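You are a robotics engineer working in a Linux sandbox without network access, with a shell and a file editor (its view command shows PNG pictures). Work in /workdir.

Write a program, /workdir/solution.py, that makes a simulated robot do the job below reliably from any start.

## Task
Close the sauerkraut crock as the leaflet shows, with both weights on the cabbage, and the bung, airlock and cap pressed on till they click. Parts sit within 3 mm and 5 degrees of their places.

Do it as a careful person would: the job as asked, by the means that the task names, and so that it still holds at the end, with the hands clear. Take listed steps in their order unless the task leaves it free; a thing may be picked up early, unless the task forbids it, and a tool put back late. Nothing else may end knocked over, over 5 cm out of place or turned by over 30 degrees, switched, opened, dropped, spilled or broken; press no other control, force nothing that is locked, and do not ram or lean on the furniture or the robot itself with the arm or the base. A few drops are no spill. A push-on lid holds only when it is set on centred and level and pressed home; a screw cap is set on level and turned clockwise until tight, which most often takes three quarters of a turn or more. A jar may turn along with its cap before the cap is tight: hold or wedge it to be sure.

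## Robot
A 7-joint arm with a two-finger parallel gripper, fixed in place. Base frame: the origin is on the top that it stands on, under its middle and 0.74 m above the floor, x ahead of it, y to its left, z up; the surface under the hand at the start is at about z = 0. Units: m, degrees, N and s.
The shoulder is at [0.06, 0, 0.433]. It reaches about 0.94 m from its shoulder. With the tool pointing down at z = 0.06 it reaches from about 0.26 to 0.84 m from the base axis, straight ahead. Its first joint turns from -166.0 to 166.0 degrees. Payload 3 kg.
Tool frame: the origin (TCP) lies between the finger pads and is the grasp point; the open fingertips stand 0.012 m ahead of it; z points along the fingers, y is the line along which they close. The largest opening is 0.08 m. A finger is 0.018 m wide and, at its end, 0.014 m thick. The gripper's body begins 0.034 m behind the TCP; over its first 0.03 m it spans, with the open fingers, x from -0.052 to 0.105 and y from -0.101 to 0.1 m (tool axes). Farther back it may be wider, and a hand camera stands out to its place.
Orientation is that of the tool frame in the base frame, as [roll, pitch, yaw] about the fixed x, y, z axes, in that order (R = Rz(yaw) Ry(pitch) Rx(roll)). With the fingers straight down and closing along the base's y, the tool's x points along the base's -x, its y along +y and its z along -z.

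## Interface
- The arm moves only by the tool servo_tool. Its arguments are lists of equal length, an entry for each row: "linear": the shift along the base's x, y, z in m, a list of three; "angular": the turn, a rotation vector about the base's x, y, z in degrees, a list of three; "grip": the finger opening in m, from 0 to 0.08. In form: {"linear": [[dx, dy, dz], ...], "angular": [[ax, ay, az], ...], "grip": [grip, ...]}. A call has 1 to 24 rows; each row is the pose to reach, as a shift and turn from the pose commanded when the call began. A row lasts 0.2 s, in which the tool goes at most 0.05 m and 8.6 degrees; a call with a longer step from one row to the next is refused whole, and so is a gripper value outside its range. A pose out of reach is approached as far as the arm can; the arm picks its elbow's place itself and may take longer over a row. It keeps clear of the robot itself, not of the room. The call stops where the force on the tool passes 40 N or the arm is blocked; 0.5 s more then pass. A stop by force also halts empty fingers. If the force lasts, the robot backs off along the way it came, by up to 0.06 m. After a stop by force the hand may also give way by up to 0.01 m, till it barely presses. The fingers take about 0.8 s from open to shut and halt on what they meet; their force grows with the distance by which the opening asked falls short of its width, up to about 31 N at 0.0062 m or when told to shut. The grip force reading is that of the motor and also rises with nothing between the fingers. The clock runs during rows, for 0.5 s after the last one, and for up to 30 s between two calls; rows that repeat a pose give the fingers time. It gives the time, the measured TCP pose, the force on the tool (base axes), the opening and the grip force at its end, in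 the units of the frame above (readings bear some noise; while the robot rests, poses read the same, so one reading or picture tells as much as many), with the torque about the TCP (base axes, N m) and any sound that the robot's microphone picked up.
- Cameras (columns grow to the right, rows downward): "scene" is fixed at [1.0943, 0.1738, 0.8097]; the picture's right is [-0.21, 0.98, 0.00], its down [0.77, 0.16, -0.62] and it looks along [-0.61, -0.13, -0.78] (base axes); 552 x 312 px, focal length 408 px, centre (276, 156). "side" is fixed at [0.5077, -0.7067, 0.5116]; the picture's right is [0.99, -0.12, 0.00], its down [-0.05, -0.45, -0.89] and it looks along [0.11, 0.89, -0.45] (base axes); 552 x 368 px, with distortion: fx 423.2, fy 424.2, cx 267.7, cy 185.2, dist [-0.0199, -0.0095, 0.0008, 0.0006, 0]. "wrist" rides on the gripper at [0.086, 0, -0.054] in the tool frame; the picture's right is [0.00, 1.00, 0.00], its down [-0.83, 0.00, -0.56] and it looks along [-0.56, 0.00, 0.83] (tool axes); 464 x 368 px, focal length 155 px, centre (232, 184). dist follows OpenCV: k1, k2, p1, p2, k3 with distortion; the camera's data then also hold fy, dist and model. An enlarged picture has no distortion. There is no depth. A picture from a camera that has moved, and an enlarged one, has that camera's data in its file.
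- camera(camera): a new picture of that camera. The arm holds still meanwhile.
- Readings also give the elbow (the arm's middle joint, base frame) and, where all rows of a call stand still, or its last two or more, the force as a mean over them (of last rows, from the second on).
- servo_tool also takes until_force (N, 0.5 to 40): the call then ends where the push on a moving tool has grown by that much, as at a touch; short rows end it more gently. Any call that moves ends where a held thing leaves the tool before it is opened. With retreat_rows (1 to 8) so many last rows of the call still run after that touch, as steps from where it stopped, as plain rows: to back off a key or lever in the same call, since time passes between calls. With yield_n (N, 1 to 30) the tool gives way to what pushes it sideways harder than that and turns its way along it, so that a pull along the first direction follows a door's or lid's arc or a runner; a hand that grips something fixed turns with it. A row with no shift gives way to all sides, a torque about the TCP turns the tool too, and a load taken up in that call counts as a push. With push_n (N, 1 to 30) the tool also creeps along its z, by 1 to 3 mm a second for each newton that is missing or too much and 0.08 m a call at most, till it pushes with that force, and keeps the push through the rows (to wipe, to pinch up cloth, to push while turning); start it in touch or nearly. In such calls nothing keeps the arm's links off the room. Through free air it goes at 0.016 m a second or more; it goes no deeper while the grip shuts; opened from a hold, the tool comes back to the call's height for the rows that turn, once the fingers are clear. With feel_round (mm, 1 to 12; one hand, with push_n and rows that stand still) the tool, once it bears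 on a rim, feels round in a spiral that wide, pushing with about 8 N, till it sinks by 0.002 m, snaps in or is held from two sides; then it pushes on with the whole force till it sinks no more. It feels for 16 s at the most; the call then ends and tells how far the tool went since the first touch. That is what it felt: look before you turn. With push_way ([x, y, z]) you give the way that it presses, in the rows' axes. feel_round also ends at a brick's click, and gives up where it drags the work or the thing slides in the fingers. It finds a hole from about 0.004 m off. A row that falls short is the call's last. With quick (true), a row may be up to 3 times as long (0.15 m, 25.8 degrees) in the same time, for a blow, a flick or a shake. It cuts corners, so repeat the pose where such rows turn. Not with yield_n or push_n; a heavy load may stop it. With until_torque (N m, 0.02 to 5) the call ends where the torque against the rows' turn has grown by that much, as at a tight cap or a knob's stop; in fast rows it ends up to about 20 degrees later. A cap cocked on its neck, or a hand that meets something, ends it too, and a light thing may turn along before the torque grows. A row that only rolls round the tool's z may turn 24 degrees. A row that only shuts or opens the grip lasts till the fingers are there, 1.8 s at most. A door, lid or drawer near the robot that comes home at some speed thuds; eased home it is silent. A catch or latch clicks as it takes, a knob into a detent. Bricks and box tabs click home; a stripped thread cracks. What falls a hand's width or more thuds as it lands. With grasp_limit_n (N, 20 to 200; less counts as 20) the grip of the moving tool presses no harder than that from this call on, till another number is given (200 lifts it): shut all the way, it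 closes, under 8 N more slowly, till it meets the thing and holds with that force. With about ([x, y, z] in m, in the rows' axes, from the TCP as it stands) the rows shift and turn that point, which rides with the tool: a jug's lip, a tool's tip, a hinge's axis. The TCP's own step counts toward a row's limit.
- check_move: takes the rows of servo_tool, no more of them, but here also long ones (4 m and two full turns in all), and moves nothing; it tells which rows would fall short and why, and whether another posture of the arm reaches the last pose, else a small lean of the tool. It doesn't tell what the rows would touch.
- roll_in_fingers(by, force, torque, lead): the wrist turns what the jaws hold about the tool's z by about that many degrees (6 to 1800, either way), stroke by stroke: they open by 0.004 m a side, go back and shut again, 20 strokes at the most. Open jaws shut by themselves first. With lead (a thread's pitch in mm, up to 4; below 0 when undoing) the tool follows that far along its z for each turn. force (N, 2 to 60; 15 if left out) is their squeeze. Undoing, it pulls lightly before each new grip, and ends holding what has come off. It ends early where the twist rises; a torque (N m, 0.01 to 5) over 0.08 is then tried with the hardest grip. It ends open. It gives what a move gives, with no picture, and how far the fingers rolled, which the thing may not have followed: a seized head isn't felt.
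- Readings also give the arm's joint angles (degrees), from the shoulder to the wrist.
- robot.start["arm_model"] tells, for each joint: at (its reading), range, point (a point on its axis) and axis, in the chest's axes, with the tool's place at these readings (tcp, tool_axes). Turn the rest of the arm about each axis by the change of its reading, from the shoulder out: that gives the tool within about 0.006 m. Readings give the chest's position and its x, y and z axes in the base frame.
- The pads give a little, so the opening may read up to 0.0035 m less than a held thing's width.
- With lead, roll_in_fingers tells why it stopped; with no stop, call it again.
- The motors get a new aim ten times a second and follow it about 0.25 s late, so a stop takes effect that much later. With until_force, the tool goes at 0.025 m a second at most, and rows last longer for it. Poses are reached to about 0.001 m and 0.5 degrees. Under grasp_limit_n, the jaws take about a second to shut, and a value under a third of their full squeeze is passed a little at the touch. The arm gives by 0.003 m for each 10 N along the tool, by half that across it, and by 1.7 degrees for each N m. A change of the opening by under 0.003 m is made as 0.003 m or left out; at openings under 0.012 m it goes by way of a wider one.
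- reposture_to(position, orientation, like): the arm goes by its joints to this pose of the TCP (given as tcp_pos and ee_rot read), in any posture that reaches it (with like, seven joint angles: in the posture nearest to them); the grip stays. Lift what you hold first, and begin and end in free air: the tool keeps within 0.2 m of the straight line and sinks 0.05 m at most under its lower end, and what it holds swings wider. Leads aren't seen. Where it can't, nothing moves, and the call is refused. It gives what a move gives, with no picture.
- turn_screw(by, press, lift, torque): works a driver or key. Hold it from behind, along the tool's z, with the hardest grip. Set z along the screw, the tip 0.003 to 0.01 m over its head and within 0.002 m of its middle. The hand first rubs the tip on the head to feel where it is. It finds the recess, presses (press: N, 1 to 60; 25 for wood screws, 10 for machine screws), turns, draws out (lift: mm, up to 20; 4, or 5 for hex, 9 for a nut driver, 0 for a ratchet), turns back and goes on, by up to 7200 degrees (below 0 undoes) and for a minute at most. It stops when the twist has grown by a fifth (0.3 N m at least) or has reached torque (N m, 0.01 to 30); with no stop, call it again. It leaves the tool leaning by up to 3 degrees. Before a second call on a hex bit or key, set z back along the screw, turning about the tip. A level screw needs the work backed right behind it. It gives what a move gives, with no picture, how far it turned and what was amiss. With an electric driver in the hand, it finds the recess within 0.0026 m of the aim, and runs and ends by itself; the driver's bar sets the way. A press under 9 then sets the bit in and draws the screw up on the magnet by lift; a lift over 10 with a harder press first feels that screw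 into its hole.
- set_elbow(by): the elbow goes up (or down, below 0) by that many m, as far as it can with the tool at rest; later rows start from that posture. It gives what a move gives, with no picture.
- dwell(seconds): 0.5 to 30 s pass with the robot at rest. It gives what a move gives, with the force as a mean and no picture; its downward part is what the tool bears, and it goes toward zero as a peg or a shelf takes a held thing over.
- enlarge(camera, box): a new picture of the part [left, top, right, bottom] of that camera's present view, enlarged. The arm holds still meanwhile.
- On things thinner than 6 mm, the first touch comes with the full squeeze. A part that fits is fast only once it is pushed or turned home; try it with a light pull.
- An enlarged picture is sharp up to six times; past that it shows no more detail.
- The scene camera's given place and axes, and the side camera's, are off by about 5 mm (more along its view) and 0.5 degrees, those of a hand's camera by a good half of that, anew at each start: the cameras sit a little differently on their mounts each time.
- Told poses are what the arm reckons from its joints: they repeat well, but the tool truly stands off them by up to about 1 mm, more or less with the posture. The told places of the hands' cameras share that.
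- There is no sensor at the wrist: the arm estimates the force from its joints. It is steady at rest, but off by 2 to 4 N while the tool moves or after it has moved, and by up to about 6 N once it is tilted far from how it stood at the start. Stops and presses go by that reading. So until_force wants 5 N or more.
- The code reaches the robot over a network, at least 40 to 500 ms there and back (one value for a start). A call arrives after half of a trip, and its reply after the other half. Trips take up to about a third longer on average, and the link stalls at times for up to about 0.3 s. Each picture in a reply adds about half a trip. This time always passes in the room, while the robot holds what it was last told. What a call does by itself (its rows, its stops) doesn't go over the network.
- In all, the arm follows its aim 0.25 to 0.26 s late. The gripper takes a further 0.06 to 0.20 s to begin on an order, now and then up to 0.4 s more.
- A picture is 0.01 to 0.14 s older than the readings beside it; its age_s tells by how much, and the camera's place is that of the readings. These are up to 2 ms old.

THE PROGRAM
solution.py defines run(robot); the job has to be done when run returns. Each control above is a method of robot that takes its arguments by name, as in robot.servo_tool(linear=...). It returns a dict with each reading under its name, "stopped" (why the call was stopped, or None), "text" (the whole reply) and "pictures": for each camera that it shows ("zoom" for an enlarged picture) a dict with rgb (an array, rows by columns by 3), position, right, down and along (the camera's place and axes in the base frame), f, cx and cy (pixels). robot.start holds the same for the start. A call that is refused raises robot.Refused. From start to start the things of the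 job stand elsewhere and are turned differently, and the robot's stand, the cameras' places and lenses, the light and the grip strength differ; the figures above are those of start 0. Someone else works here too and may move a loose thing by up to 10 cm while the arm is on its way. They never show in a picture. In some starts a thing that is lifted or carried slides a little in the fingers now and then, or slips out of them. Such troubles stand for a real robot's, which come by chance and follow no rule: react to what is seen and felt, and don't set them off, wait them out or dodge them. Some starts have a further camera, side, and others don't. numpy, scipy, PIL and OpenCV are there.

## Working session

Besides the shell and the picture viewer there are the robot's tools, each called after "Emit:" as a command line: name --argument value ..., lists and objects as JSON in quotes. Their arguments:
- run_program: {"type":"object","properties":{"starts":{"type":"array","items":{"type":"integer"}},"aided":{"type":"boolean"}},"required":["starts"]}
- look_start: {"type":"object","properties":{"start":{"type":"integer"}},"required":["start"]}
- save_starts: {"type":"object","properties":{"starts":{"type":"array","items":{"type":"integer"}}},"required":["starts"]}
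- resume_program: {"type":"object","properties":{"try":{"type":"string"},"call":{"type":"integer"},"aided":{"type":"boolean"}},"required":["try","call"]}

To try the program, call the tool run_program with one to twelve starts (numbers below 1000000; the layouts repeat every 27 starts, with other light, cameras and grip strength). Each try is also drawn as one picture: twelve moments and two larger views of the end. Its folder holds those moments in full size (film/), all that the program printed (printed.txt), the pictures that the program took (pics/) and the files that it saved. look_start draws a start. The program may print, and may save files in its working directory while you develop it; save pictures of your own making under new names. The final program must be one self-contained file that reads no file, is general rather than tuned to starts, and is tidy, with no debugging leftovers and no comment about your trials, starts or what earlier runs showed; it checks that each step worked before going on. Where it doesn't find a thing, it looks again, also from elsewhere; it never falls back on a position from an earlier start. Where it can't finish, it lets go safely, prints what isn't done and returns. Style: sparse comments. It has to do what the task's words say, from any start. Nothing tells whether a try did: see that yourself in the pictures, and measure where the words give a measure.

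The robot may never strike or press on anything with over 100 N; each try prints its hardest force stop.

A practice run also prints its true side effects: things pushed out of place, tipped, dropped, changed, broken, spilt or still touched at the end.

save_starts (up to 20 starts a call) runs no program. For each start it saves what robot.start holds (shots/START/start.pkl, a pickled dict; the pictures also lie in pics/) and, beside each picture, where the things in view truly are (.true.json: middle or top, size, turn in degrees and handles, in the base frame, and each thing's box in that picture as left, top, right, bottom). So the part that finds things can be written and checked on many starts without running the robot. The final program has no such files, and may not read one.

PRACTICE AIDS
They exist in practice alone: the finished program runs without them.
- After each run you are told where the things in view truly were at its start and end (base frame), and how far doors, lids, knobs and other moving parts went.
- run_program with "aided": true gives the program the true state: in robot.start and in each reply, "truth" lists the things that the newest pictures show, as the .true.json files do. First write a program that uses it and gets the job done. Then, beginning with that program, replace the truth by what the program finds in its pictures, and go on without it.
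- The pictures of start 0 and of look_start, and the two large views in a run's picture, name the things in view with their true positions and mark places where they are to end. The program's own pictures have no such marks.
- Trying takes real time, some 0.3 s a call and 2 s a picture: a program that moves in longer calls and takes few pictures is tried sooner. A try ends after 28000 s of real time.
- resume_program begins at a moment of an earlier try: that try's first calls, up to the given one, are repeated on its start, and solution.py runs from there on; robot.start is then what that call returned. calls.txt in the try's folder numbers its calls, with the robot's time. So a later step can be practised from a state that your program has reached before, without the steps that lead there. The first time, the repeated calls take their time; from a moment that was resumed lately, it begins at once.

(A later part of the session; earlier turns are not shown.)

View /workdir/runs/018_start1081/film.png

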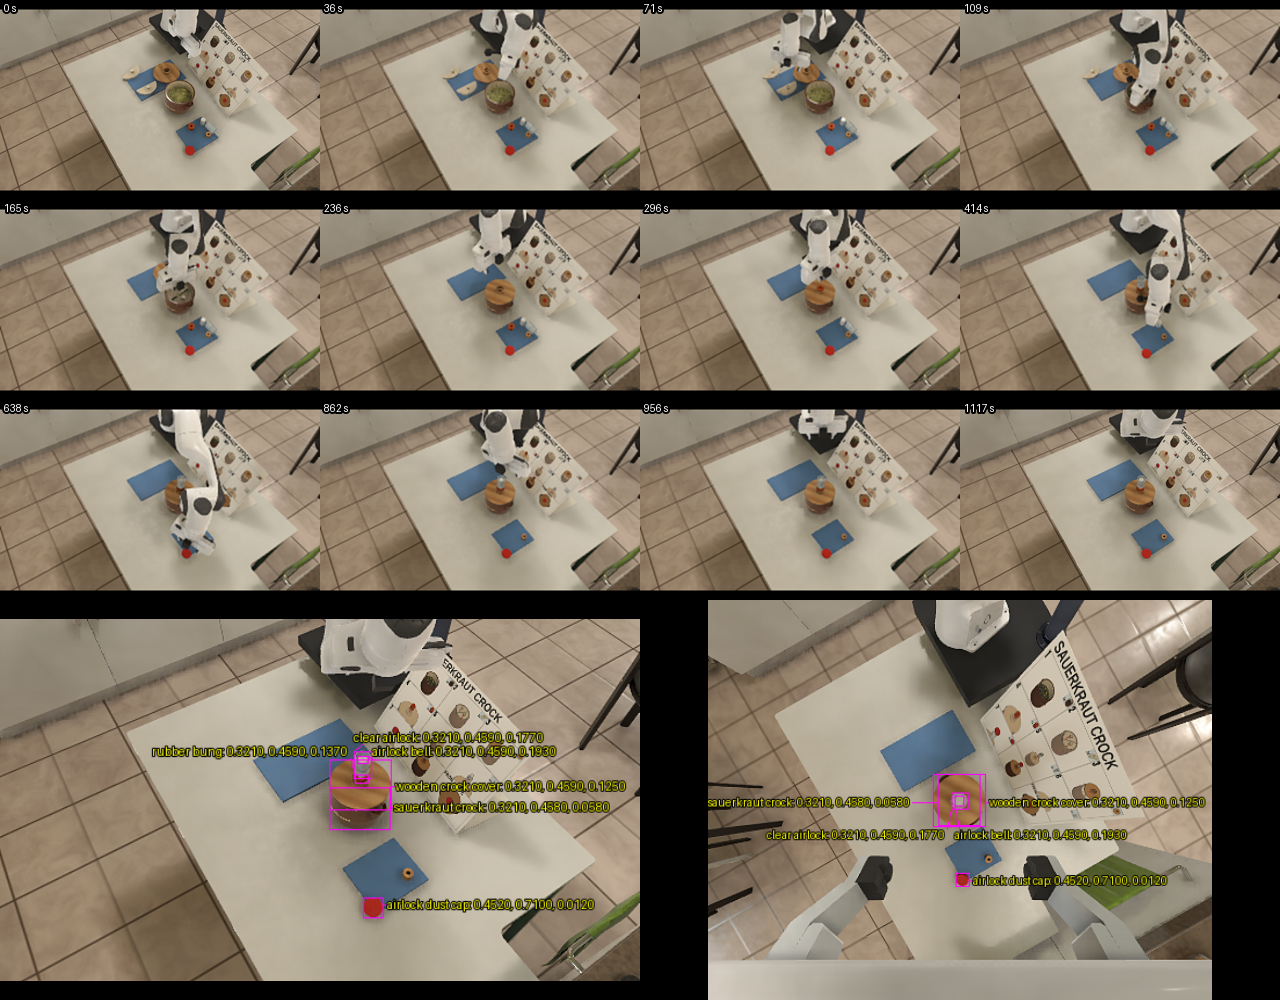

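```bash
cd /workdir && wc -l src/*.py && cat src/f_job.py
```

```text
  316 src/a_shapes.py
  306 src/b_vision.py
  149 src/c_arm.py
  137 src/d_robot.py
  205 src/e_plan.py
  480 src/f_job.py
 1593 total


ORDER = ("weight", "weight", "cover", "bung", "airlock", "bell", "cap")
PRESSED = ("bung", "airlock", "cap")
SQUEEZE = {"weight": 200, "cover": 200, "bung": 22, "airlock": 26, "bell": 22, "cap": 22}
# kind: what it is set on, its seat in that thing's frame, and how far above that it may be let go (mm)
SEATS = {"weight": ("crock", (28, 0, 72), 0), "cover": ("crock", (0, 0, 108), 0), "bung": ("cover", (0, 0, 15.5), 8),
         "airlock": ("bung", (0, 0, 10), 0), "bell": ("airlock", (0, 0, 39), 36), "cap": ("airlock", (0, 0, 80), 0)}
# kind: the merit from which a look from afar is believed, and the one needed from close by
BELIEF = {"crock": (.45, .5), "leaflet": (.42, .42), "large board": (.48, .45), "small board": (.42, .45),
          "socket": (.55, .45), "weight": (.55, .38), "cover": (.45, .45), "bung": (.5, .45), "airlock": (.45, .33),
          "bell": (.6, .4), "cap": (.5, .45)}


class Job(Planner):
    def __init__(self, robot):
        super().__init__(robot)
        self.stack = []
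        self.table = None
        self.close_ups = []
        self.carried = None
        self.attempts = 0
        self.setbacks = (Trouble, robot.Refused)

    def known(self, kind):
        return [t for t in self.things if t.kind == kind]

    def host(self, kind):
        return next(t for t in self.stack if t.kind == SEATS[kind][0])

    def calibrate(self):
        """Finds how the wrist camera sits on its mount, from where it sees the finger pads."""
        self.set_grip(.04)
        view = self.photo(apply(self.tool, np.array([-.03 * Y, .03 * Y])), .02)
        view.hand = None
        guess = Thing("pads", self.tool, pads(self.opening))
        starts = [guess.at(self.tool @ frame(np.array(by) * 3 * MM)) for by in itertools.product((-1, 1), repeat=3)]
        seen = max((fit(t, [view], doubt(3, .01)) for t in starts), key=lambda t: t.merit)
        if seen.merit > .4:
            self.lens = frame(-(inv(self.tool) @ seen.pose)[:3, 3])
        self.set_grip(.08)

    def calibrate_tilt(self):
        """Turns the hand half round above the crock; the crock seems to move as far as the camera is tilted."""
        crock, depth, seen = self.stack[0], .16, []
        q, strain = self.arm.postures(frame(crock.top + depth * Z) @ facing(np.arange(0, 360, 90)), self.things)
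        if not np.isfinite(strain.min()):
            return
        for roll in sorted(np.radians([-135, 45]), key=lambda roll: abs(roll - self.joints[6])):
            self.travel(np.r_[q[strain.argmin(), :6], roll])
            seen.append(fit(crock, [self.picture_of(crock)], doubt((3, 3, .5), (.1, .1, 2)), self.besides(crock)))
        error = (seen[1].top - seen[0].top) / 2 @ self.tool[:3, :3]
        if min(t.merit for t in seen) > BELIEF["crock"][1] and np.linalg.norm(error) < 2.5 * MM:
            self.lens = twisted(self.lens, np.r_[0, 0, 0, np.cross(error, Z) / depth], 0 * Z)

    def survey(self):
        """Finds the crock, the leaflet and the boards from high up, then the parts round each board."""
        unseen = Thing("unseen")
        self.things.append(unseen)
        self.shift(Z * max(0, .45 - self.tool[2, 3]))
        bearing = azimuth(self.tool[:3, 3] - self.arm.foot)
        for aside in (0, -35, 35, -70, 70, -105, 105):
            spot = self.arm.foot + .48 * heading(bearing + aside)
            self.face(spot, .62, toward=self.arm.foot - spot)
            if self.table is None:
                self.calibrate()
            view = self.photo()
            self.table = view.ground(spot)
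            crock = next(iter(seek("crock", view, spot, .9, [], self.table)), None)
            if crock and crock.merit > .3:
                view = self.picture_of(crock, .03)
                crock = best_reading(fit(crock, [view], doubt((4, 4, 1), .1)), [view], [])
                if crock.merit > BELIEF["crock"][0]:
                    break
        else:
            raise Trouble("the crock is not to be seen")
        self.things.append(crock)
        self.stack.append(crock)
        self.find_fixtures(unseen)
        self.calibrate_tilt()
        self.inspect(crock)
        for name, kinds in (("large board", ("cover", "weight", "weight")),
                            ("small board", ("socket", "cap", "bung", "airlock", "bell"))):
            for board in self.known(name):
                view = self.follow_board(board)
                for kind in kinds:
                    self.adopt(kind, view, board.centre, .44)
        for kind in ("cover", "weight", "cap", "bung", "airlock", "bell"):
            while len(self.known(kind)) < ORDER.count(kind):
                self.find(kind)

    def find_fixtures(self, unseen):
        middle = self.stack[0].pose[:3, 3] * (1, 1, 0)
        out = unit(middle - self.arm.foot)
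        for toward in (-out, np.cross(Z, out), np.cross(out, Z), out):
            self.face(middle, .62, toward=toward)
            view = self.photo()
            self.table = view.ground(middle)
            for kind, span in (("leaflet", .34), ("large board", .7), ("small board", .7)):
                if not self.known(kind):
                    self.adopt(kind, view, middle, span)
            if all(self.known(kind) for kind in ("leaflet", "large board", "small board")):
                break
        if not self.known("leaflet"):
            raise Trouble("the leaflet is not to be seen, so the arm cannot keep clear of it")
        if not self.known("large board") + self.known("small board"):
            raise Trouble("the boards are not to be seen")
        self.things.remove(unseen)

    def adopt(self, kind, view, spot, span):
        others = [t for t in self.things if t.kind != "unseen"]
        found = seek(kind, view, spot * (1, 1, 0), span, others, self.table)
        if found and kind in FIXTURES and found[0].merit > .25:
            close = self.picture_of(found[0])
            found = [fit(found[0], [close], doubt((3, 3, 1), (.2, .2, 1.5)), others)]
        if found and found[0].merit > BELIEF[kind][0]:
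            self.things.append(found[0])

    def correct(self, thing, views, spread):
        """Moves the thing to where the pictures show it, if they do."""
        seen = fit(thing, views, spread, self.besides(thing))
        if seen.merit > BELIEF[thing.kind][1]:
            thing.pose = seen.pose
        return seen.merit > BELIEF[thing.kind][1]

    def inspect(self, thing):
        """Measures the thing closely from above and from a side; tells whether it was there."""
        others, needed = self.besides(thing), BELIEF[thing.kind][1]
        distance = .13 + .6 * thing.shape.size
        aim = thing.top if thing.axis[2] > .7 else thing.centre
        self.face(aim, distance, subject=thing)
        above = self.picture_of(thing, .02)
        seen = fit(thing, [above], doubt(3.5, (.2, .2, 2) if thing.kind == "crock" else 5), others, tries=3)
        if seen.merit < .7 * needed:
            return False
        toward = None
        if abs(seen.axis[2]) < .7:
            ends = np.array([seen.axis, -seen.axis])
            sightlines = seen.centre + np.multiply.outer((.04, .07, .1), unit(ends + Z))
            toward = ends[np.argmax(clearance(others, sightlines).sum(0) - .01 * ends @ unit(aim - self.arm.foot))]
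        sunk = thing.kind in ("weight", "bell") and thing.centre[2] > .07
        self.face(aim, distance, 22 if sunk else 42, toward, thing)
        self.close_ups = [above, self.picture_of(seen)]
        seen = best_reading(seen, self.close_ups, others)
        if seen.merit < needed:
            return False
        thing.pose, thing.merit = seen.pose, seen.merit
        return True

    def find(self, kind, near=None):
        """Looks for a part from one place after another, beginning where it was last."""
        middle = self.stack[0].pose[:3, 3] * (1, 1, 0)
        boards = [(t.pose[:3, 3] * (1, 1, 0), .44) for t in self.things if "board" in t.kind]
        spots = boards if kind in ("weight", "cover") else boards[::-1]
        spots.append((middle + Z * (.123 if len(self.stack) > 3 else .11 if kind == "cover" else .072), .15))
        spots += [(middle + way, .36) for radius, count in ((.16, 4), (.36, 8)) for way in circle(radius, 0, count)[0]]
        if near is not None:
            spots = sorted([(near * (1, 1, 0), .34)] + spots, key=lambda s: np.linalg.norm(s[0] - near))
        for spot, span in spots:
            try:
                self.face(spot, .18 + .4 * span)
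            except Trouble:
                continue
            for thing in seek(kind, self.photo(spot, .55 * span), spot, span, self.things, self.table)[:2]:
                if thing.merit > .55 * BELIEF[kind][0] and self.inspect(thing) and clash(thing, self.things) < 4 * MM:
                    self.things.append(thing)
                    return thing
        raise Trouble(f"the {kind} is not to be seen")

    def locate(self, kind):
        """The next part of that kind, freshly measured."""
        loose = [t for t in self.known(kind) if t not in self.stack]
        part = max(loose, key=lambda t: t.centre[2] - .01 * np.linalg.norm(t.centre - self.arm.foot), default=None)
        if part and self.inspect(part):
            return part
        self.things = self.besides(part)
        return self.find(kind, part and part.centre)

    def follow_crock(self):
        """Checks where the crock stands; if it was moved, all that is on it went along."""
        crock = self.stack[0]
        middle = crock.pose[:3, 3] * (1, 1, 0)
        for toward in heading(azimuth(self.arm.foot - middle) + np.array([0, 70, -70])):
            self.face(crock.centre, .42, 30, toward, crock)
            views = [self.photo(crock.centre, .2)]
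            seen = fit(crock, views, doubt((2, 2, .5), (.1, .1, 1)), self.besides(crock))
            if seen.merit > .7 * BELIEF["crock"][1] and np.linalg.norm(seen.centre - crock.centre) < 4 * MM:
                return
            others = [t for t in self.besides(crock) if t not in self.stack]
            for seen in seek("crock", views[0], middle, .26, others, None)[:1]:
                seen = best_reading(seen.at(frame(seen.pose[:3, 3], crock.pose[:3, :3])), views, others)
                if seen.merit > .7 * BELIEF["crock"][1]:
                    moved = seen.pose @ inv(crock.pose)
                    for thing in self.stack:
                        thing.pose = moved @ thing.pose
                    return

    def follow_board(self, board):
        """Measures the board anew, with the socket that the small one bears; gives the picture."""
        self.face(board.centre, .36)
        view, before = self.photo(board.centre, .23), board.pose
        self.correct(board, [view], doubt((6, 6, .7), (.2, .2, 3)))
        for socket in self.known("socket") if board.kind == "small board" else ():
            socket.pose = board.pose @ inv(before) @ socket.pose
        return view

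    def seats(self, kind):
        base = levelled(self.host(kind).pose)
        seats = base @ turn(Z, np.array([0, 180] if kind == "weight" else [0])) @ frame(np.array(SEATS[kind][1]) * MM)
        taken = [t for t in self.stack if t.kind == kind]
        return seats[clearance(taken, seats[:, :3, 3] + .02 * Z) > .01]

    def misfit(self, part):
        """How far the part is from its seat: sideways and upward (mm), tilted and turned (degrees)."""
        host = self.host(part.kind)
        if np.linalg.norm(part.centre - host.top) < .06:
            self.correct(host, self.close_ups, doubt(1.5, .3))
        pose = squared(part).pose if part.kind == "bell" and part.top[2] < host.top[2] else part.pose
        off = min(inv(self.seats(part.kind)) @ pose, key=lambda T: np.linalg.norm(T[:3, 3]))
        aside, up = np.split(apply(off, part.shape.centre)[0] - part.shape.centre, [2])
        turned = abs(azimuth(off[:3, 0])) if part.kind == "weight" else 0
        return np.linalg.norm(aside) / MM, up[0] / MM, angle(off[:3, 2], Z), turned

    def holds(self, held):
        return .6 * thickness(held) < self.opening < thickness(held) + 2.5 * MM

    def pick(self, part, tool, opening, shift, posture):
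        self.set_grip(opening)
        self.travel(posture)
        seen = fit(part, [self.picture_of(part)], doubt(1.2, 1), self.besides(part), tries=0)
        if seen.merit < .75 * BELIEF[part.kind][1]:
            raise Trouble(f"the {part.kind} is no longer where it was")
        tool = frame(seen.centre - part.centre) @ tool
        part.pose = seen.pose
        self.slide(frame(.75 * shift) @ tool)
        if not self.slide(tool, .004, until_force=8):
            self.slide(tool)
        elif np.linalg.norm(self.tool[:3, 3] - tool[:3, 3]) > 2.5 * MM:
            part.bumps = part.bumps[-2:] + [Thing("bump", self.tool @ frame(3 * MM * Z), Shape(fingers(opening)[::2]))]
            self.shift(shift)
            raise Trouble(f"the hand met something on its way to the {part.kind}")
        self.set_grip(0, grasp_limit_n=SQUEEZE[part.kind])
        if not self.holds(part.at(inv(self.tool) @ part.pose)):
            self.set_grip(opening)
            self.shift(shift)
            raise Trouble(f"the {part.kind} was not caught")
        self.things, part.bumps = self.besides(part), []
        self.carried, self.held, self.attempts = part, part.at(inv(self.tool) @ part.pose), 0
        if self.shift(self.way_out(self.tool, self.joints, self.opening, self.things, self.held)[1], .012):
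            raise Trouble(self.reply["stopped"])
        self.measure_held()

    def measure_held(self):
        """Finds how the part sits in the fingers now; the rubber bung is squashed between them."""
        view = self.picture_of(self.held.at(self.tool @ self.held.pose), .008)
        view.hand = self.hand(loaded=False)
        kind, readings = self.held.kind, []
        for narrowed in (1, .1 + .9 * self.opening / thickness(self.held)) if kind == "bung" else (1,):
            squash = inv(self.held.pose) @ np.diag([1, narrowed, 1, 1]) @ self.held.pose
            for scale in (1, 2.5):
                spread = scale * doubt((2, .6, 2), (1.5, 4, 3), self.tool)
                seen = fit(self.held.at(self.tool @ self.held.pose @ squash), [view], spread)
                readings.append((seen.merit, inv(self.tool) @ seen.pose @ inv(squash)))
        merit, pose = max(readings, key=lambda r: r[0])
        if merit < BELIEF[kind][1]:
            raise Trouble(f"the {kind} does not sit in the fingers as expected")
        self.held = self.held.at(pose)

    def sight(self, host):
        """The shift from where the host was thought to be to where the camera sees it from here."""
        group = [host, self.host("bung")] if host.kind == "bung" else [host]
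        mark = Thing(host.kind, host.pose, SHAPES["bung in cover" if host.kind == "bung" else host.kind])
        others = self.besides(*group)
        if self.slide(self.vantage(mark, others), .02):
            raise Trouble(self.reply["stopped"])
        seen = fit(mark, [self.picture_of(mark)], doubt((2, 2, .6), .2), others)
        found = seen.merit > BELIEF[host.kind][1]
        if not found and self.attempts < 2:
            raise Trouble(f"the {host.kind} is not seen where it was")
        shift = found * (seen.top - mark.top)
        for thing in group:
            thing.pose = frame(shift) @ thing.pose
        return shift

    def place(self, seats, drop, host=None):
        """Carries the held part to one of the seats, lines it up by sight and sets it down, if the hand can."""
        kind = self.held.kind
        cost, seat, _, posture = self.choose_place(self.held, seats, drop)
        if not np.isfinite(cost):
            return False
        self.travel(posture)
        if host:
            seat = frame(self.sight(host)) @ seat
        for _ in range(4):
            self.measure_held()
            if kind != "weight":
                seat = frame(seat[:3, 3]) @ levelled(frame(R=(self.tool @ self.held.pose)[:3, :3]), seat[:3, 2])
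            look = self.look_pose(self.held, seat, self.things)
            swing = Rot.from_matrix((look @ inv(self.tool))[:3, :3]).magnitude()
            if swing < .03 and np.linalg.norm((look - self.tool)[:3, 3]) < 4 * MM:
                break
            if self.hand_room(look, self.opening, self.things, self.held) < 4 * MM or self.slide(look, .012):
                raise Trouble(f"the {kind} could not be lined up")
        self.lower(seat, drop)
        return True

    def lower(self, seat, drop):
        part, opening = self.carried, thickness(self.held) + 8 * MM
        tool = seat @ inv(self.held.pose)
        heights = np.arange(0, drop + 3.5 * MM, .5 * MM)
        free = self.hand_room(frame(np.outer(heights, Z)) @ tool, opening, self.things) > 1.3 * MM
        if not free.any():
            raise Trouble(f"the hand would not fit over the {part.kind}'s place")
        height = heights[free.argmax()]
        entry = frame(Z * (max(self.headroom(self.held, seat, self.things), height) + 5 * MM)) @ tool
        over = frame(Z * max(0, (self.tool - entry)[2, 3])) @ entry
        clicks = self.clicks
        if any(self.slide(pose, .012) for pose in (over, entry, entry)):
            raise Trouble(self.reply["stopped"])
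        self.slide(frame(Z * (height if height else -2.5 * MM)) @ tool, 1.2 * MM, until_force=7)
        short = (self.tool - tool)[2, 3] - height
        if short > 3.5 * MM:
            self.slide(over, .012)
            raise Trouble(f"the {part.kind} stopped {short / MM:.0f} mm short of its place")
        self.let_go(opening)
        part.pose = frame(Z * (seat - part.pose)[2, 3]) @ part.pose
        part.clicked, part.presses = self.clicks > clicks, 0

    def let_go(self, opening):
        self.carried.pose = self.tool @ self.held.pose
        self.set_grip(opening)
        self.things.append(self.carried)
        self.carried = self.held = None
        self.shift(self.way_out(self.tool, self.joints, opening, self.things)[1], .008)

    def press(self, part):
        """Presses on the part with the fingertips, ever harder, till it clicks."""
        opening = .022 if part.kind == "airlock" else 0
        tools = frame(part.top + .04 * Z) @ facing(np.arange(0, 360, 20))
        q, strain = self.arm.postures(tools, self.things)
        cost = strain + .2 * np.abs(q - self.joints).sum(1) + 100 * (.03 - self.hand_room(tools, opening, self.things))
        self.set_grip(opening)
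        self.travel(q[np.argmin(cost)])
        if not self.correct(part, [self.picture_of(part)], doubt(1.2, 1)):
            raise Trouble(f"the {part.kind} is no longer where it was")
        touch = frame(part.top + .012 * Z, tools[np.argmin(cost), :3, :3])
        self.slide(frame(4 * MM * Z) @ touch)
        clicks, rest = self.clicks, self.reply["ft_force"][2]
        for _ in range(24):
            self.note(self.robot.servo_tool(linear=[[0, 0, -1.2 * MM]], angular=[[0, 0, 0]], grip=[self.grip]))
            if self.clicks > clicks or self.reply["stopped"] or self.reply["ft_force"][2] - rest > 32:
                break
        part.clicked, part.presses = self.clicks > clicks, part.presses + 1
        self.slide(frame(.04 * Z) @ touch, .012)

    def push(self, part, tool, opening, shift, posture, stroke):
        part.pushes += 1
        self.set_grip(opening)
        self.travel(posture)
        if not self.slide(tool, .004, until_force=8):
            self.shift(stroke, .004, until_force=10)
            part.pose = frame(unit(stroke) * max(0, unit(stroke) @ (self.tool - tool)[:3, 3] - 5 * MM)) @ part.pose
            self.shift(-.1 * stroke)
        self.shift(self.way_out(self.tool, self.joints, opening, self.besides(part))[1], .012)

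    def fetch(self, part):
        """Picks the part so that it can go to its seat; else moves it, or a neighbour in its way, to a better place."""
        goals = [(self.seats(part.kind), SEATS[part.kind][2] * MM)] + [(s, 4 * MM) for s in self.spare_seats(part)]
        near = [t for t in self.besides(part, *self.stack)
                if t.kind in ORDER and clearance([t], part.corners, .06).min() < .05]
        for self.caution in np.array([3, 1, -1]) * MM:
            grip = self.choose_grip(part, goals)
            if grip:
                return self.pick(part, *grip)
            if self.caution > 2 * MM:
                continue
            while near:
                thing = near.pop()
                grip = self.inspect(thing) and self.choose_grip(thing, [(s, 4 * MM) for s in self.spare_seats(thing)])
                if grip:
                    return self.pick(thing, *grip)
            stroke = part.centre[2] < .06 and self.choose_push(part)
            if stroke:
                return self.push(part, *stroke)
        part.bumps, part.pushes = [], part.pushes + 1
        raise Trouble(f"the {part.kind} cannot be grasped")

    def deliver(self, wanted):
        """Sets the held part on its seat; if it is not its turn or that fails, on a board."""
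        part = self.carried
        self.attempts += 1
        if part.kind == wanted and self.attempts <= 3:
            if self.place(self.seats(wanted), SEATS[wanted][2] * MM, self.host(wanted)):
                part.placings += 1
                return
        if not any(self.place(seats, 4 * MM) for seats in self.spare_seats(part)):
            raise Trouble(f"the {part.kind} cannot be set down as it is held")

    def step(self):
        wanted = ORDER[len(self.stack) - 1]
        if self.held:
            return self.deliver(wanted)
        self.set_grip(.08)
        self.caution = 3 * MM
        part = self.locate(wanted)
        aside, up, tilt, turned = self.misfit(part)
        ease = 2 if part.clicked else min(1.4, .8 + .2 * part.placings)
        play = 7 if wanted == "bell" else 2 * ease  # the fingers cannot reach a bell that is in the airlock
        if wanted in PRESSED and not part.clicked and part.presses < 2 and aside < 3 and -3 < up < 6 and tilt < 7:
            self.press(part)
        elif aside < play and -3.5 < up < 2 * ease and tilt < 3.5 * ease and turned < 3 * ease:
            part.offset = aside
            self.stack.append(part)
        else:
            self.fetch(part)

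    def recover(self):
        """Frees the hand and checks whatever the trouble may have changed."""
        lost = None
        if self.held:
            self.set_grip(0)
            if not self.holds(self.held):
                lost = self.held.at(self.tool @ self.held.pose)
                self.carried = self.held = None
        if self.hand_room(self.tool, self.opening, self.things, self.held) < .015:
            self.shift(self.way_out(self.tool, self.joints, self.opening, self.things, self.held)[1], .012)
        low = self.tool[:3, 3] * (1, 1, 0)
        if not self.held:
            self.set_grip(.08)
            for board in [t for t in self.things if "board" in t.kind and t.distance(low[None], .08)[0] < .07]:
                self.follow_board(board)
        self.follow_crock()
        if lost:
            fallen = self.find(lost.kind, lost.centre)
            if fallen.kind != "cover" or fallen.centre[2] < .1:
                del self.stack[1 if len(self.stack) < 4 else -1:]  # what it may have struck is measured again

    def assemble(self):
        troubles, shaken = 0, False
        for _ in range(70):
            try:
                if shaken:
                    shaken = False
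                    self.recover()
                self.step()
            except self.setbacks as trouble:
                troubles, shaken = troubles + 1, True
                if troubles > 14:
                    raise
                print(f"Trying again: {trouble}.")
            if len(self.stack) > len(ORDER):
                return

    def withdraw(self):
        """Sets down whatever the hand still holds, on a board or else where it is, and moves the hand clear."""
        with suppress(*self.setbacks):
            if self.held:
                self.deliver(None)
        if self.held:
            self.shift(-self.tool[2, 3] * Z, .004, until_force=6)
            self.let_go(thickness(self.held) + 8 * MM)
        with suppress(*self.setbacks):
            if self.stack:
                self.face(self.stack[0].top, .5)

    def finish(self):
        try:
            self.survey()
            self.assemble()
        except self.setbacks as trouble:
            print(f"Giving up: {trouble}.")
        self.withdraw()
        undone = [f"the {kind} is not in its place" for kind in ORDER[max(0, len(self.stack) - 1):]]
        undone += [f"the {t.kind} was not heard to click" for t in self.stack if t.kind in PRESSED and not t.clicked]
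        undone += [f"the {t.kind} sits {t.offset:.0f} mm off centre" for t in self.stack if t.offset > 3]
        print(f"Not done: {'; '.join(undone)}." if undone else "The crock is closed.")


def run(robot):
    Job(robot).finish()
```

```bash
cd /workdir && cat src/e_plan.py
```

```text
# kind: its handles, each a width, the stretch of the axis that the pads may take and the best place on it (mm)
HANDLES = {"weight": [(20, 14, 31, 26)], "cover": [(44, 16, 33, 29)], "bung": [(30, 2, 28, 26)],
           "airlock": [(38, 38, 88, 56), (9.6, 1, 18, 9)], "bell": [(23, 1, 41, 39)], "cap": [(46, 0, 11, 12)]}
EXITS = np.vstack([Z, unit(circle(.5, 1, 8)[0])])


def thickness(held):
    """The width of the handle that lies between the pads."""
    along = inv(held.pose)[2, 3] / MM
    return min(HANDLES[held.kind], key=lambda h: abs(along - np.clip(along, h[1], h[2])))[0] * MM


def grips(part, handle):
    """Tool poses that would hold the part by that handle, with a cost, cheapest first."""
    width, low, high, best = np.array(handle) * MM
    lies = abs(part.axis[2]) < .7
    spin, pitch = np.mgrid[0:360:5 if lies else 15, -175:181:5].reshape(2, -1)
    spin = spin + azimuth(part.pose[2, :2]) * lies
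    steep = angle((part.pose @ facing(spin, pitch))[:, :3, 2], -Z) < 56
    pitch, turned = pitch[steep], facing(spin[steep], pitch[steep])
    corners = np.vstack([solid.corners for solid in PALM + fingers(width + 6 * MM)])
    all_tools, costs = [], []
    for height, back in itertools.product(np.linspace(low + 4 * MM, high + 5 * MM, 10), np.arange(0, 11, 2.5) * MM):
        local = frame(height * Z) @ turned @ frame(-back * Z)
        tools = part.pose @ local
        x, _, z = np.moveaxis(apply(inv(local), np.outer(np.arange(low, high, MM), Z)), -1, 0) / MM
        contact = np.clip(np.minimum(8.5 - np.abs(x), np.minimum(z + 7, 11.3 - z)) / 3, 0, 1).sum(1)
        cost = (np.abs(pitch - 70 * lies) / 25 + angle(tools[:, :3, 2], -Z) / 60 + 3 * np.abs(tools[:, 2, 1])
                + (back / .006) ** 2 + 2 * abs(height - best) / (high - low) + np.maximum(0, 9 - contact) / 3)
        above = (tools[:, 2, :3] @ corners.T).min(1) + tools[:, 2, 3] > MM
        usable = (contact > 4.5) & above & ((back == 0) | (np.abs(local[:, 2, 2]) < .9))
        all_tools.append(tools[usable])
        costs.append(cost[usable])
    order = np.argsort(np.concatenate(costs))
    return np.vstack(all_tools)[order], np.concatenate(costs)[order]


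class Planner(Body):
    """Chooses grasps and ways to set things down that the arm can reach without touching anything."""

    def way_out(self, tool, q, opening, things, held=None, length=.055):
        """The best straight way from a tight place: its clearance, its shift and the posture at its end."""
        shifts = np.vstack([-tool[:3, 2], EXITS]) * length
        room = self.hand_room(frame(np.linspace(.12, 1, 7)[:, None, None] * shifts) @ tool, opening, things, held)
        ends, reached = self.arm.solve(frame(shifts) @ tool, np.tile(q, (len(shifts), 1)))
        room = np.minimum(room.min(0), .4 * room[-1])
        liking = np.r_[1.5 * (held is None), 1.2, np.zeros(len(EXITS) - 1)] * MM
        best = np.argmax(np.where(reached, np.minimum(room, 5 * MM) + liking, -1))
        return room[best] if reached[best] else -1, shifts[best], ends[best]

    def reachable_grips(self, part):
        """Batch by batch, the grasps with room for hand and arm: cost, tool pose, opening and posture of each."""
        margins, things = np.array([7, 5, 3]) * MM, self.things + part.bumps[1:]
        for handle in HANDLES[part.kind]:
            width, (all_tools, all_costs), waiting = handle[0] * MM, grips(part, handle), np.zeros(0, int)
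            for first in range(0, len(all_tools), 300):
                roomy = self.hand_room(all_tools[first:first + 300], width + 2 * margins[-1], things) > MM
                waiting = np.r_[waiting, first + np.flatnonzero(roomy)]
                if not len(waiting) or (len(waiting) < 120 and first + 300 < len(all_tools)):
                    continue
                tools, cost, waiting = all_tools[waiting], all_costs[waiting], waiting[:0]
                rooms = np.array([self.hand_room(tools, width + 2 * margin, things) for margin in margins])
                margin = margins[(rooms.clip(max=4 * MM) + .1 * margins[:, None]).argmax(0)]
                q, strain = self.arm.postures(tools, self.things)
                cost += .5 * strain + np.maximum(0, 4 - rooms.max(0) / MM) / 3 + (margins[0] - margin) / .004
                order = np.argsort(cost)[:np.isfinite(cost).sum()]
                yield list(zip(cost[order], tools[order], width + 2 * margin[order], q[order]))

    def choose_grip(self, part, goals):
        """A grasp (tool, opening, approach shift, posture before it) for the first goal (seats, drop) that has one."""
        for (seats, drop), batches in zip(goals, itertools.tee(self.reachable_grips(part), len(goals))):
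            placing, good, budget = {}, [], 150
            for batch in batches:
                for cost, tool, opening, q in batch:
                    held = part.at(inv(tool) @ part.pose)
                    key = tuple((held.pose[:3] * (30 * (part.kind == "weight"), 0, 30, 300)).round().ravel())
                    if key not in placing:
                        placing[key] = self.choose_place(held, seats, drop, part)[0]
                    if np.isfinite(placing[key]):
                        budget -= 1
                        way_in, shift, before = self.way_out(tool, q, opening, self.things)
                        if way_in > MM and self.way_out(tool, q, thickness(held), self.besides(part), held)[0] > -MM:
                            good.append((cost + placing[key], tool, opening, shift, before))
                    if len(good) == 10 or not budget:
                        break
                if good:
                    return min(good, key=lambda g: g[0])[1:]
                if not budget:
                    break
        return None

    def choose_place(self, held, seats, drop, part=None):
        """Cost, seat, height above it to let go at, and posture to look from, for the best way to set a held part."""
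        things = self.besides(part)
        opening = thickness(held) + 8 * MM
        if held.kind != "weight":
            seats = (seats[:, None] @ turn(Z, np.arange(0, 360, 15))).reshape(-1, 4, 4)
        seats = seats[angle((seats @ inv(held.pose))[:, :3, 2], -Z) < 100]
        if not len(seats):
            return np.inf, None, None, None
        tools = seats @ inv(held.pose)
        heights = np.arange(0, drop + MM, 2 * MM)
        free = self.hand_room(frame(heights[:, None, None] * Z) @ tools, opening, things) > 1.8 * MM
        height = heights[free.argmax(0)]
        tools = frame(np.outer(height, Z)) @ tools
        looks = np.array([self.look_pose(held, seat, things) for seat in seats])
        body = gap(PALM_SKIN, tools, things)
        descends = self.hand_room(np.linspace(tools, looks, 4)[1:], opening, things).min(0) > 2 * MM
        usable = np.flatnonzero(free.any(0) & descends & (self.hand_room(looks, opening, things, held) > 8 * MM))
        if not len(usable):
            return np.inf, None, None, None
        q, strain = self.arm.postures(looks[usable], things)
        lower, reached = self.arm.solve(tools[usable], q)
        reached &= self.arm.link_room(self.arm.balls(lower)[1], things) > 8 * MM
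        cost = np.where(reached, .3 * (strain + self.arm.strain(lower)[0]), np.inf)
        cost += height[usable] / .012 + (.03 - body[usable]) / .015
        cost += .05 * np.abs(q - self.joints).sum(1) * (part is None)
        best = np.argmin(cost)
        return cost[best], seats[usable[best]], height[usable[best]], q[best]

    @staticmethod
    def headroom(held, seat, things):
        """How far above its seat the part has to be to clear what stands under and round it."""
        corners = held.at(seat).corners
        tops = [t.corners[:, 2].max() for t in things if t.kind not in ("leaflet", "stand")
                and np.linalg.norm((t.centre - seat[:3, 3])[:2]) < .045]
        return max(0, max(tops, default=0) - corners[:, 2].min())

    def look_pose(self, held, seat, things):
        """The tool pose that holds the part well clear above the seat."""
        return frame(Z * (self.headroom(held, seat, things) + .028)) @ seat @ inv(held.pose)

    def vantage(self, thing, others):
        """The nearest tool pose from which enough of the thing shows past the hand and what it holds."""
        ahead = unit(np.cross(self.tool[:3, 1], Z))
        shifts = [by * ahead + up * Z for by in np.arange(-10, 11) * .012 for up in (0, .02, .04, .06)]
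        shifts = np.array(sorted(shifts, key=np.linalg.norm))
        tools = frame(shifts) @ self.tool
        q, usable = self.arm.solve(tools, np.tile(self.joints, (len(tools), 1)))
        usable &= self.arm.link_room(self.arm.balls(q)[1], self.things) > 8 * MM
        ways = np.linspace(self.tool, tools, 5)[1:]
        usable &= self.hand_room(ways, self.opening, self.things, self.held).min(0) > 6 * MM
        hand, best, most = self.hand(), self.tool, 0
        for tool in tools[usable]:
            _, way, weight = Sight(tool @ MOUNT, hand.at(tool)).outline(thing, others)
            shown = np.linalg.eigvalsh(way[:, :2].T * np.abs(weight) @ way[:, :2])[0]
            if shown > 1.15 * most:
                best, most = tool, shown
            if most > 25:
                break
        return best

    def spare_seats(self, part):
        """Free places on the boards where the part could rest: those for standing, then those for lying."""
        others = [t for t in self.besides(part) if "board" not in t.kind]
        shares = lattice((-.4, 0, .4), (-.6, -.3, 0, .3, .6), [1])
        spots = np.vstack([apply(t.pose, t.shape.high * shares) for t in self.things if "board" in t.kind])
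        reach = np.linalg.norm(spots - self.arm.foot, axis=1)
        cost = np.abs(reach - .48) - 3 * clearance(others, spots + .025 * Z, .12)
        for tilt in {"airlock": [90], "weight": [0], "cover": [0]}.get(part.kind, [0, 90]):
            seats = []
            for spot in spots[np.argsort(cost)[:2]]:
                for stance in turn(Z, azimuth(self.arm.foot - spot) + np.array([0, -50, 50, 180])) @ turn(Y, tilt):
                    rest = part.at(stance)
                    rest = part.at(frame(spot - np.r_[rest.centre[:2], rest.corners[:, 2].min()]) @ stance)
                    if clearance(others, rest.corners).min() > 8 * MM:
                        seats.append(rest.pose)
            if seats:
                yield np.array(seats)

    def choose_push(self, part):
        """A fingertip stroke (tool, opening, approach shift, posture, stroke) that brings the part into the open."""
        others, rng = self.besides(part), np.random.default_rng(part.pushes)
        tall = [t for t in others if t.kind in ("crock", "leaflet", "stand")]
        lengths, count, strokes = np.arange(9) * .01, 2500, []
        for way in heading(np.arange(0, 360, 15)):
            line = np.outer(lengths, way)
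            reach = np.linalg.norm((part.centre + line - self.arm.foot)[:, :2], axis=1)
            gain = clearance(tall, part.corners * (1, 1, 0) + .08 * Z + line[:, None], .075).mean(1)
            gain -= np.maximum(0, np.abs(reach - .5) - .2) + .08 * lengths
            slides = np.minimum.accumulate(clearance(others, part.corners + MM * Z + line[:, None]).min(1)) > -2 * MM
            gain = np.where(slides, gain - gain[0], -1)
            for opening in (0, .08) if gain.max() > 0 else ():
                tools = turn(Z, rng.uniform(0, 360, count)) @ turn(Y, rng.uniform(0, 55, count))
                tools = tools @ facing(rng.uniform(0, 360, count))
                tips = np.outer(rng.choice((-1, 1), count), Y) * (opening > 0) * .047 + .009 * Z
                behind = ((part.centre - part.corners) @ way).max() + rng.uniform(.008, .018, count)
                places = part.centre - np.outer(behind, way) + np.outer(rng.uniform(-4, 3, count) * MM, Z)
                tools[:, :3, 3] = places - np.einsum("nij,nj->ni", tools[:, :3, :3], tips)
                tools = tools[self.hand_room(tools, opening, self.things) > 1.5 * MM][:80]
                free = self.hand_room(frame(line[1:, None] + .005 * way) @ tools, opening, others) > 1.5 * MM
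                for tool, steps in zip(tools, np.minimum.accumulate(free).sum(0)):
                    moved = gain[:steps + 1].argmax()
                    worth = gain[moved] - angle(tool[:3, 2], -Z) * .1 * MM
                    if moved > 1:
                        strokes.append((worth, tool, opening, line[moved] + .005 * way))
        for _, tool, opening, stroke in sorted(strokes, key=lambda s: -s[0])[:200]:
            (q,), (strain,) = self.arm.postures(tool[None], self.things)
            if np.isfinite(strain) and self.arm.solve((frame(stroke) @ tool)[None], q[None])[1][0]:
                room, shift, before = self.way_out(tool, q, opening, self.things)
                if room > MM:
                    return tool, opening, shift, before, stroke
        return None
```

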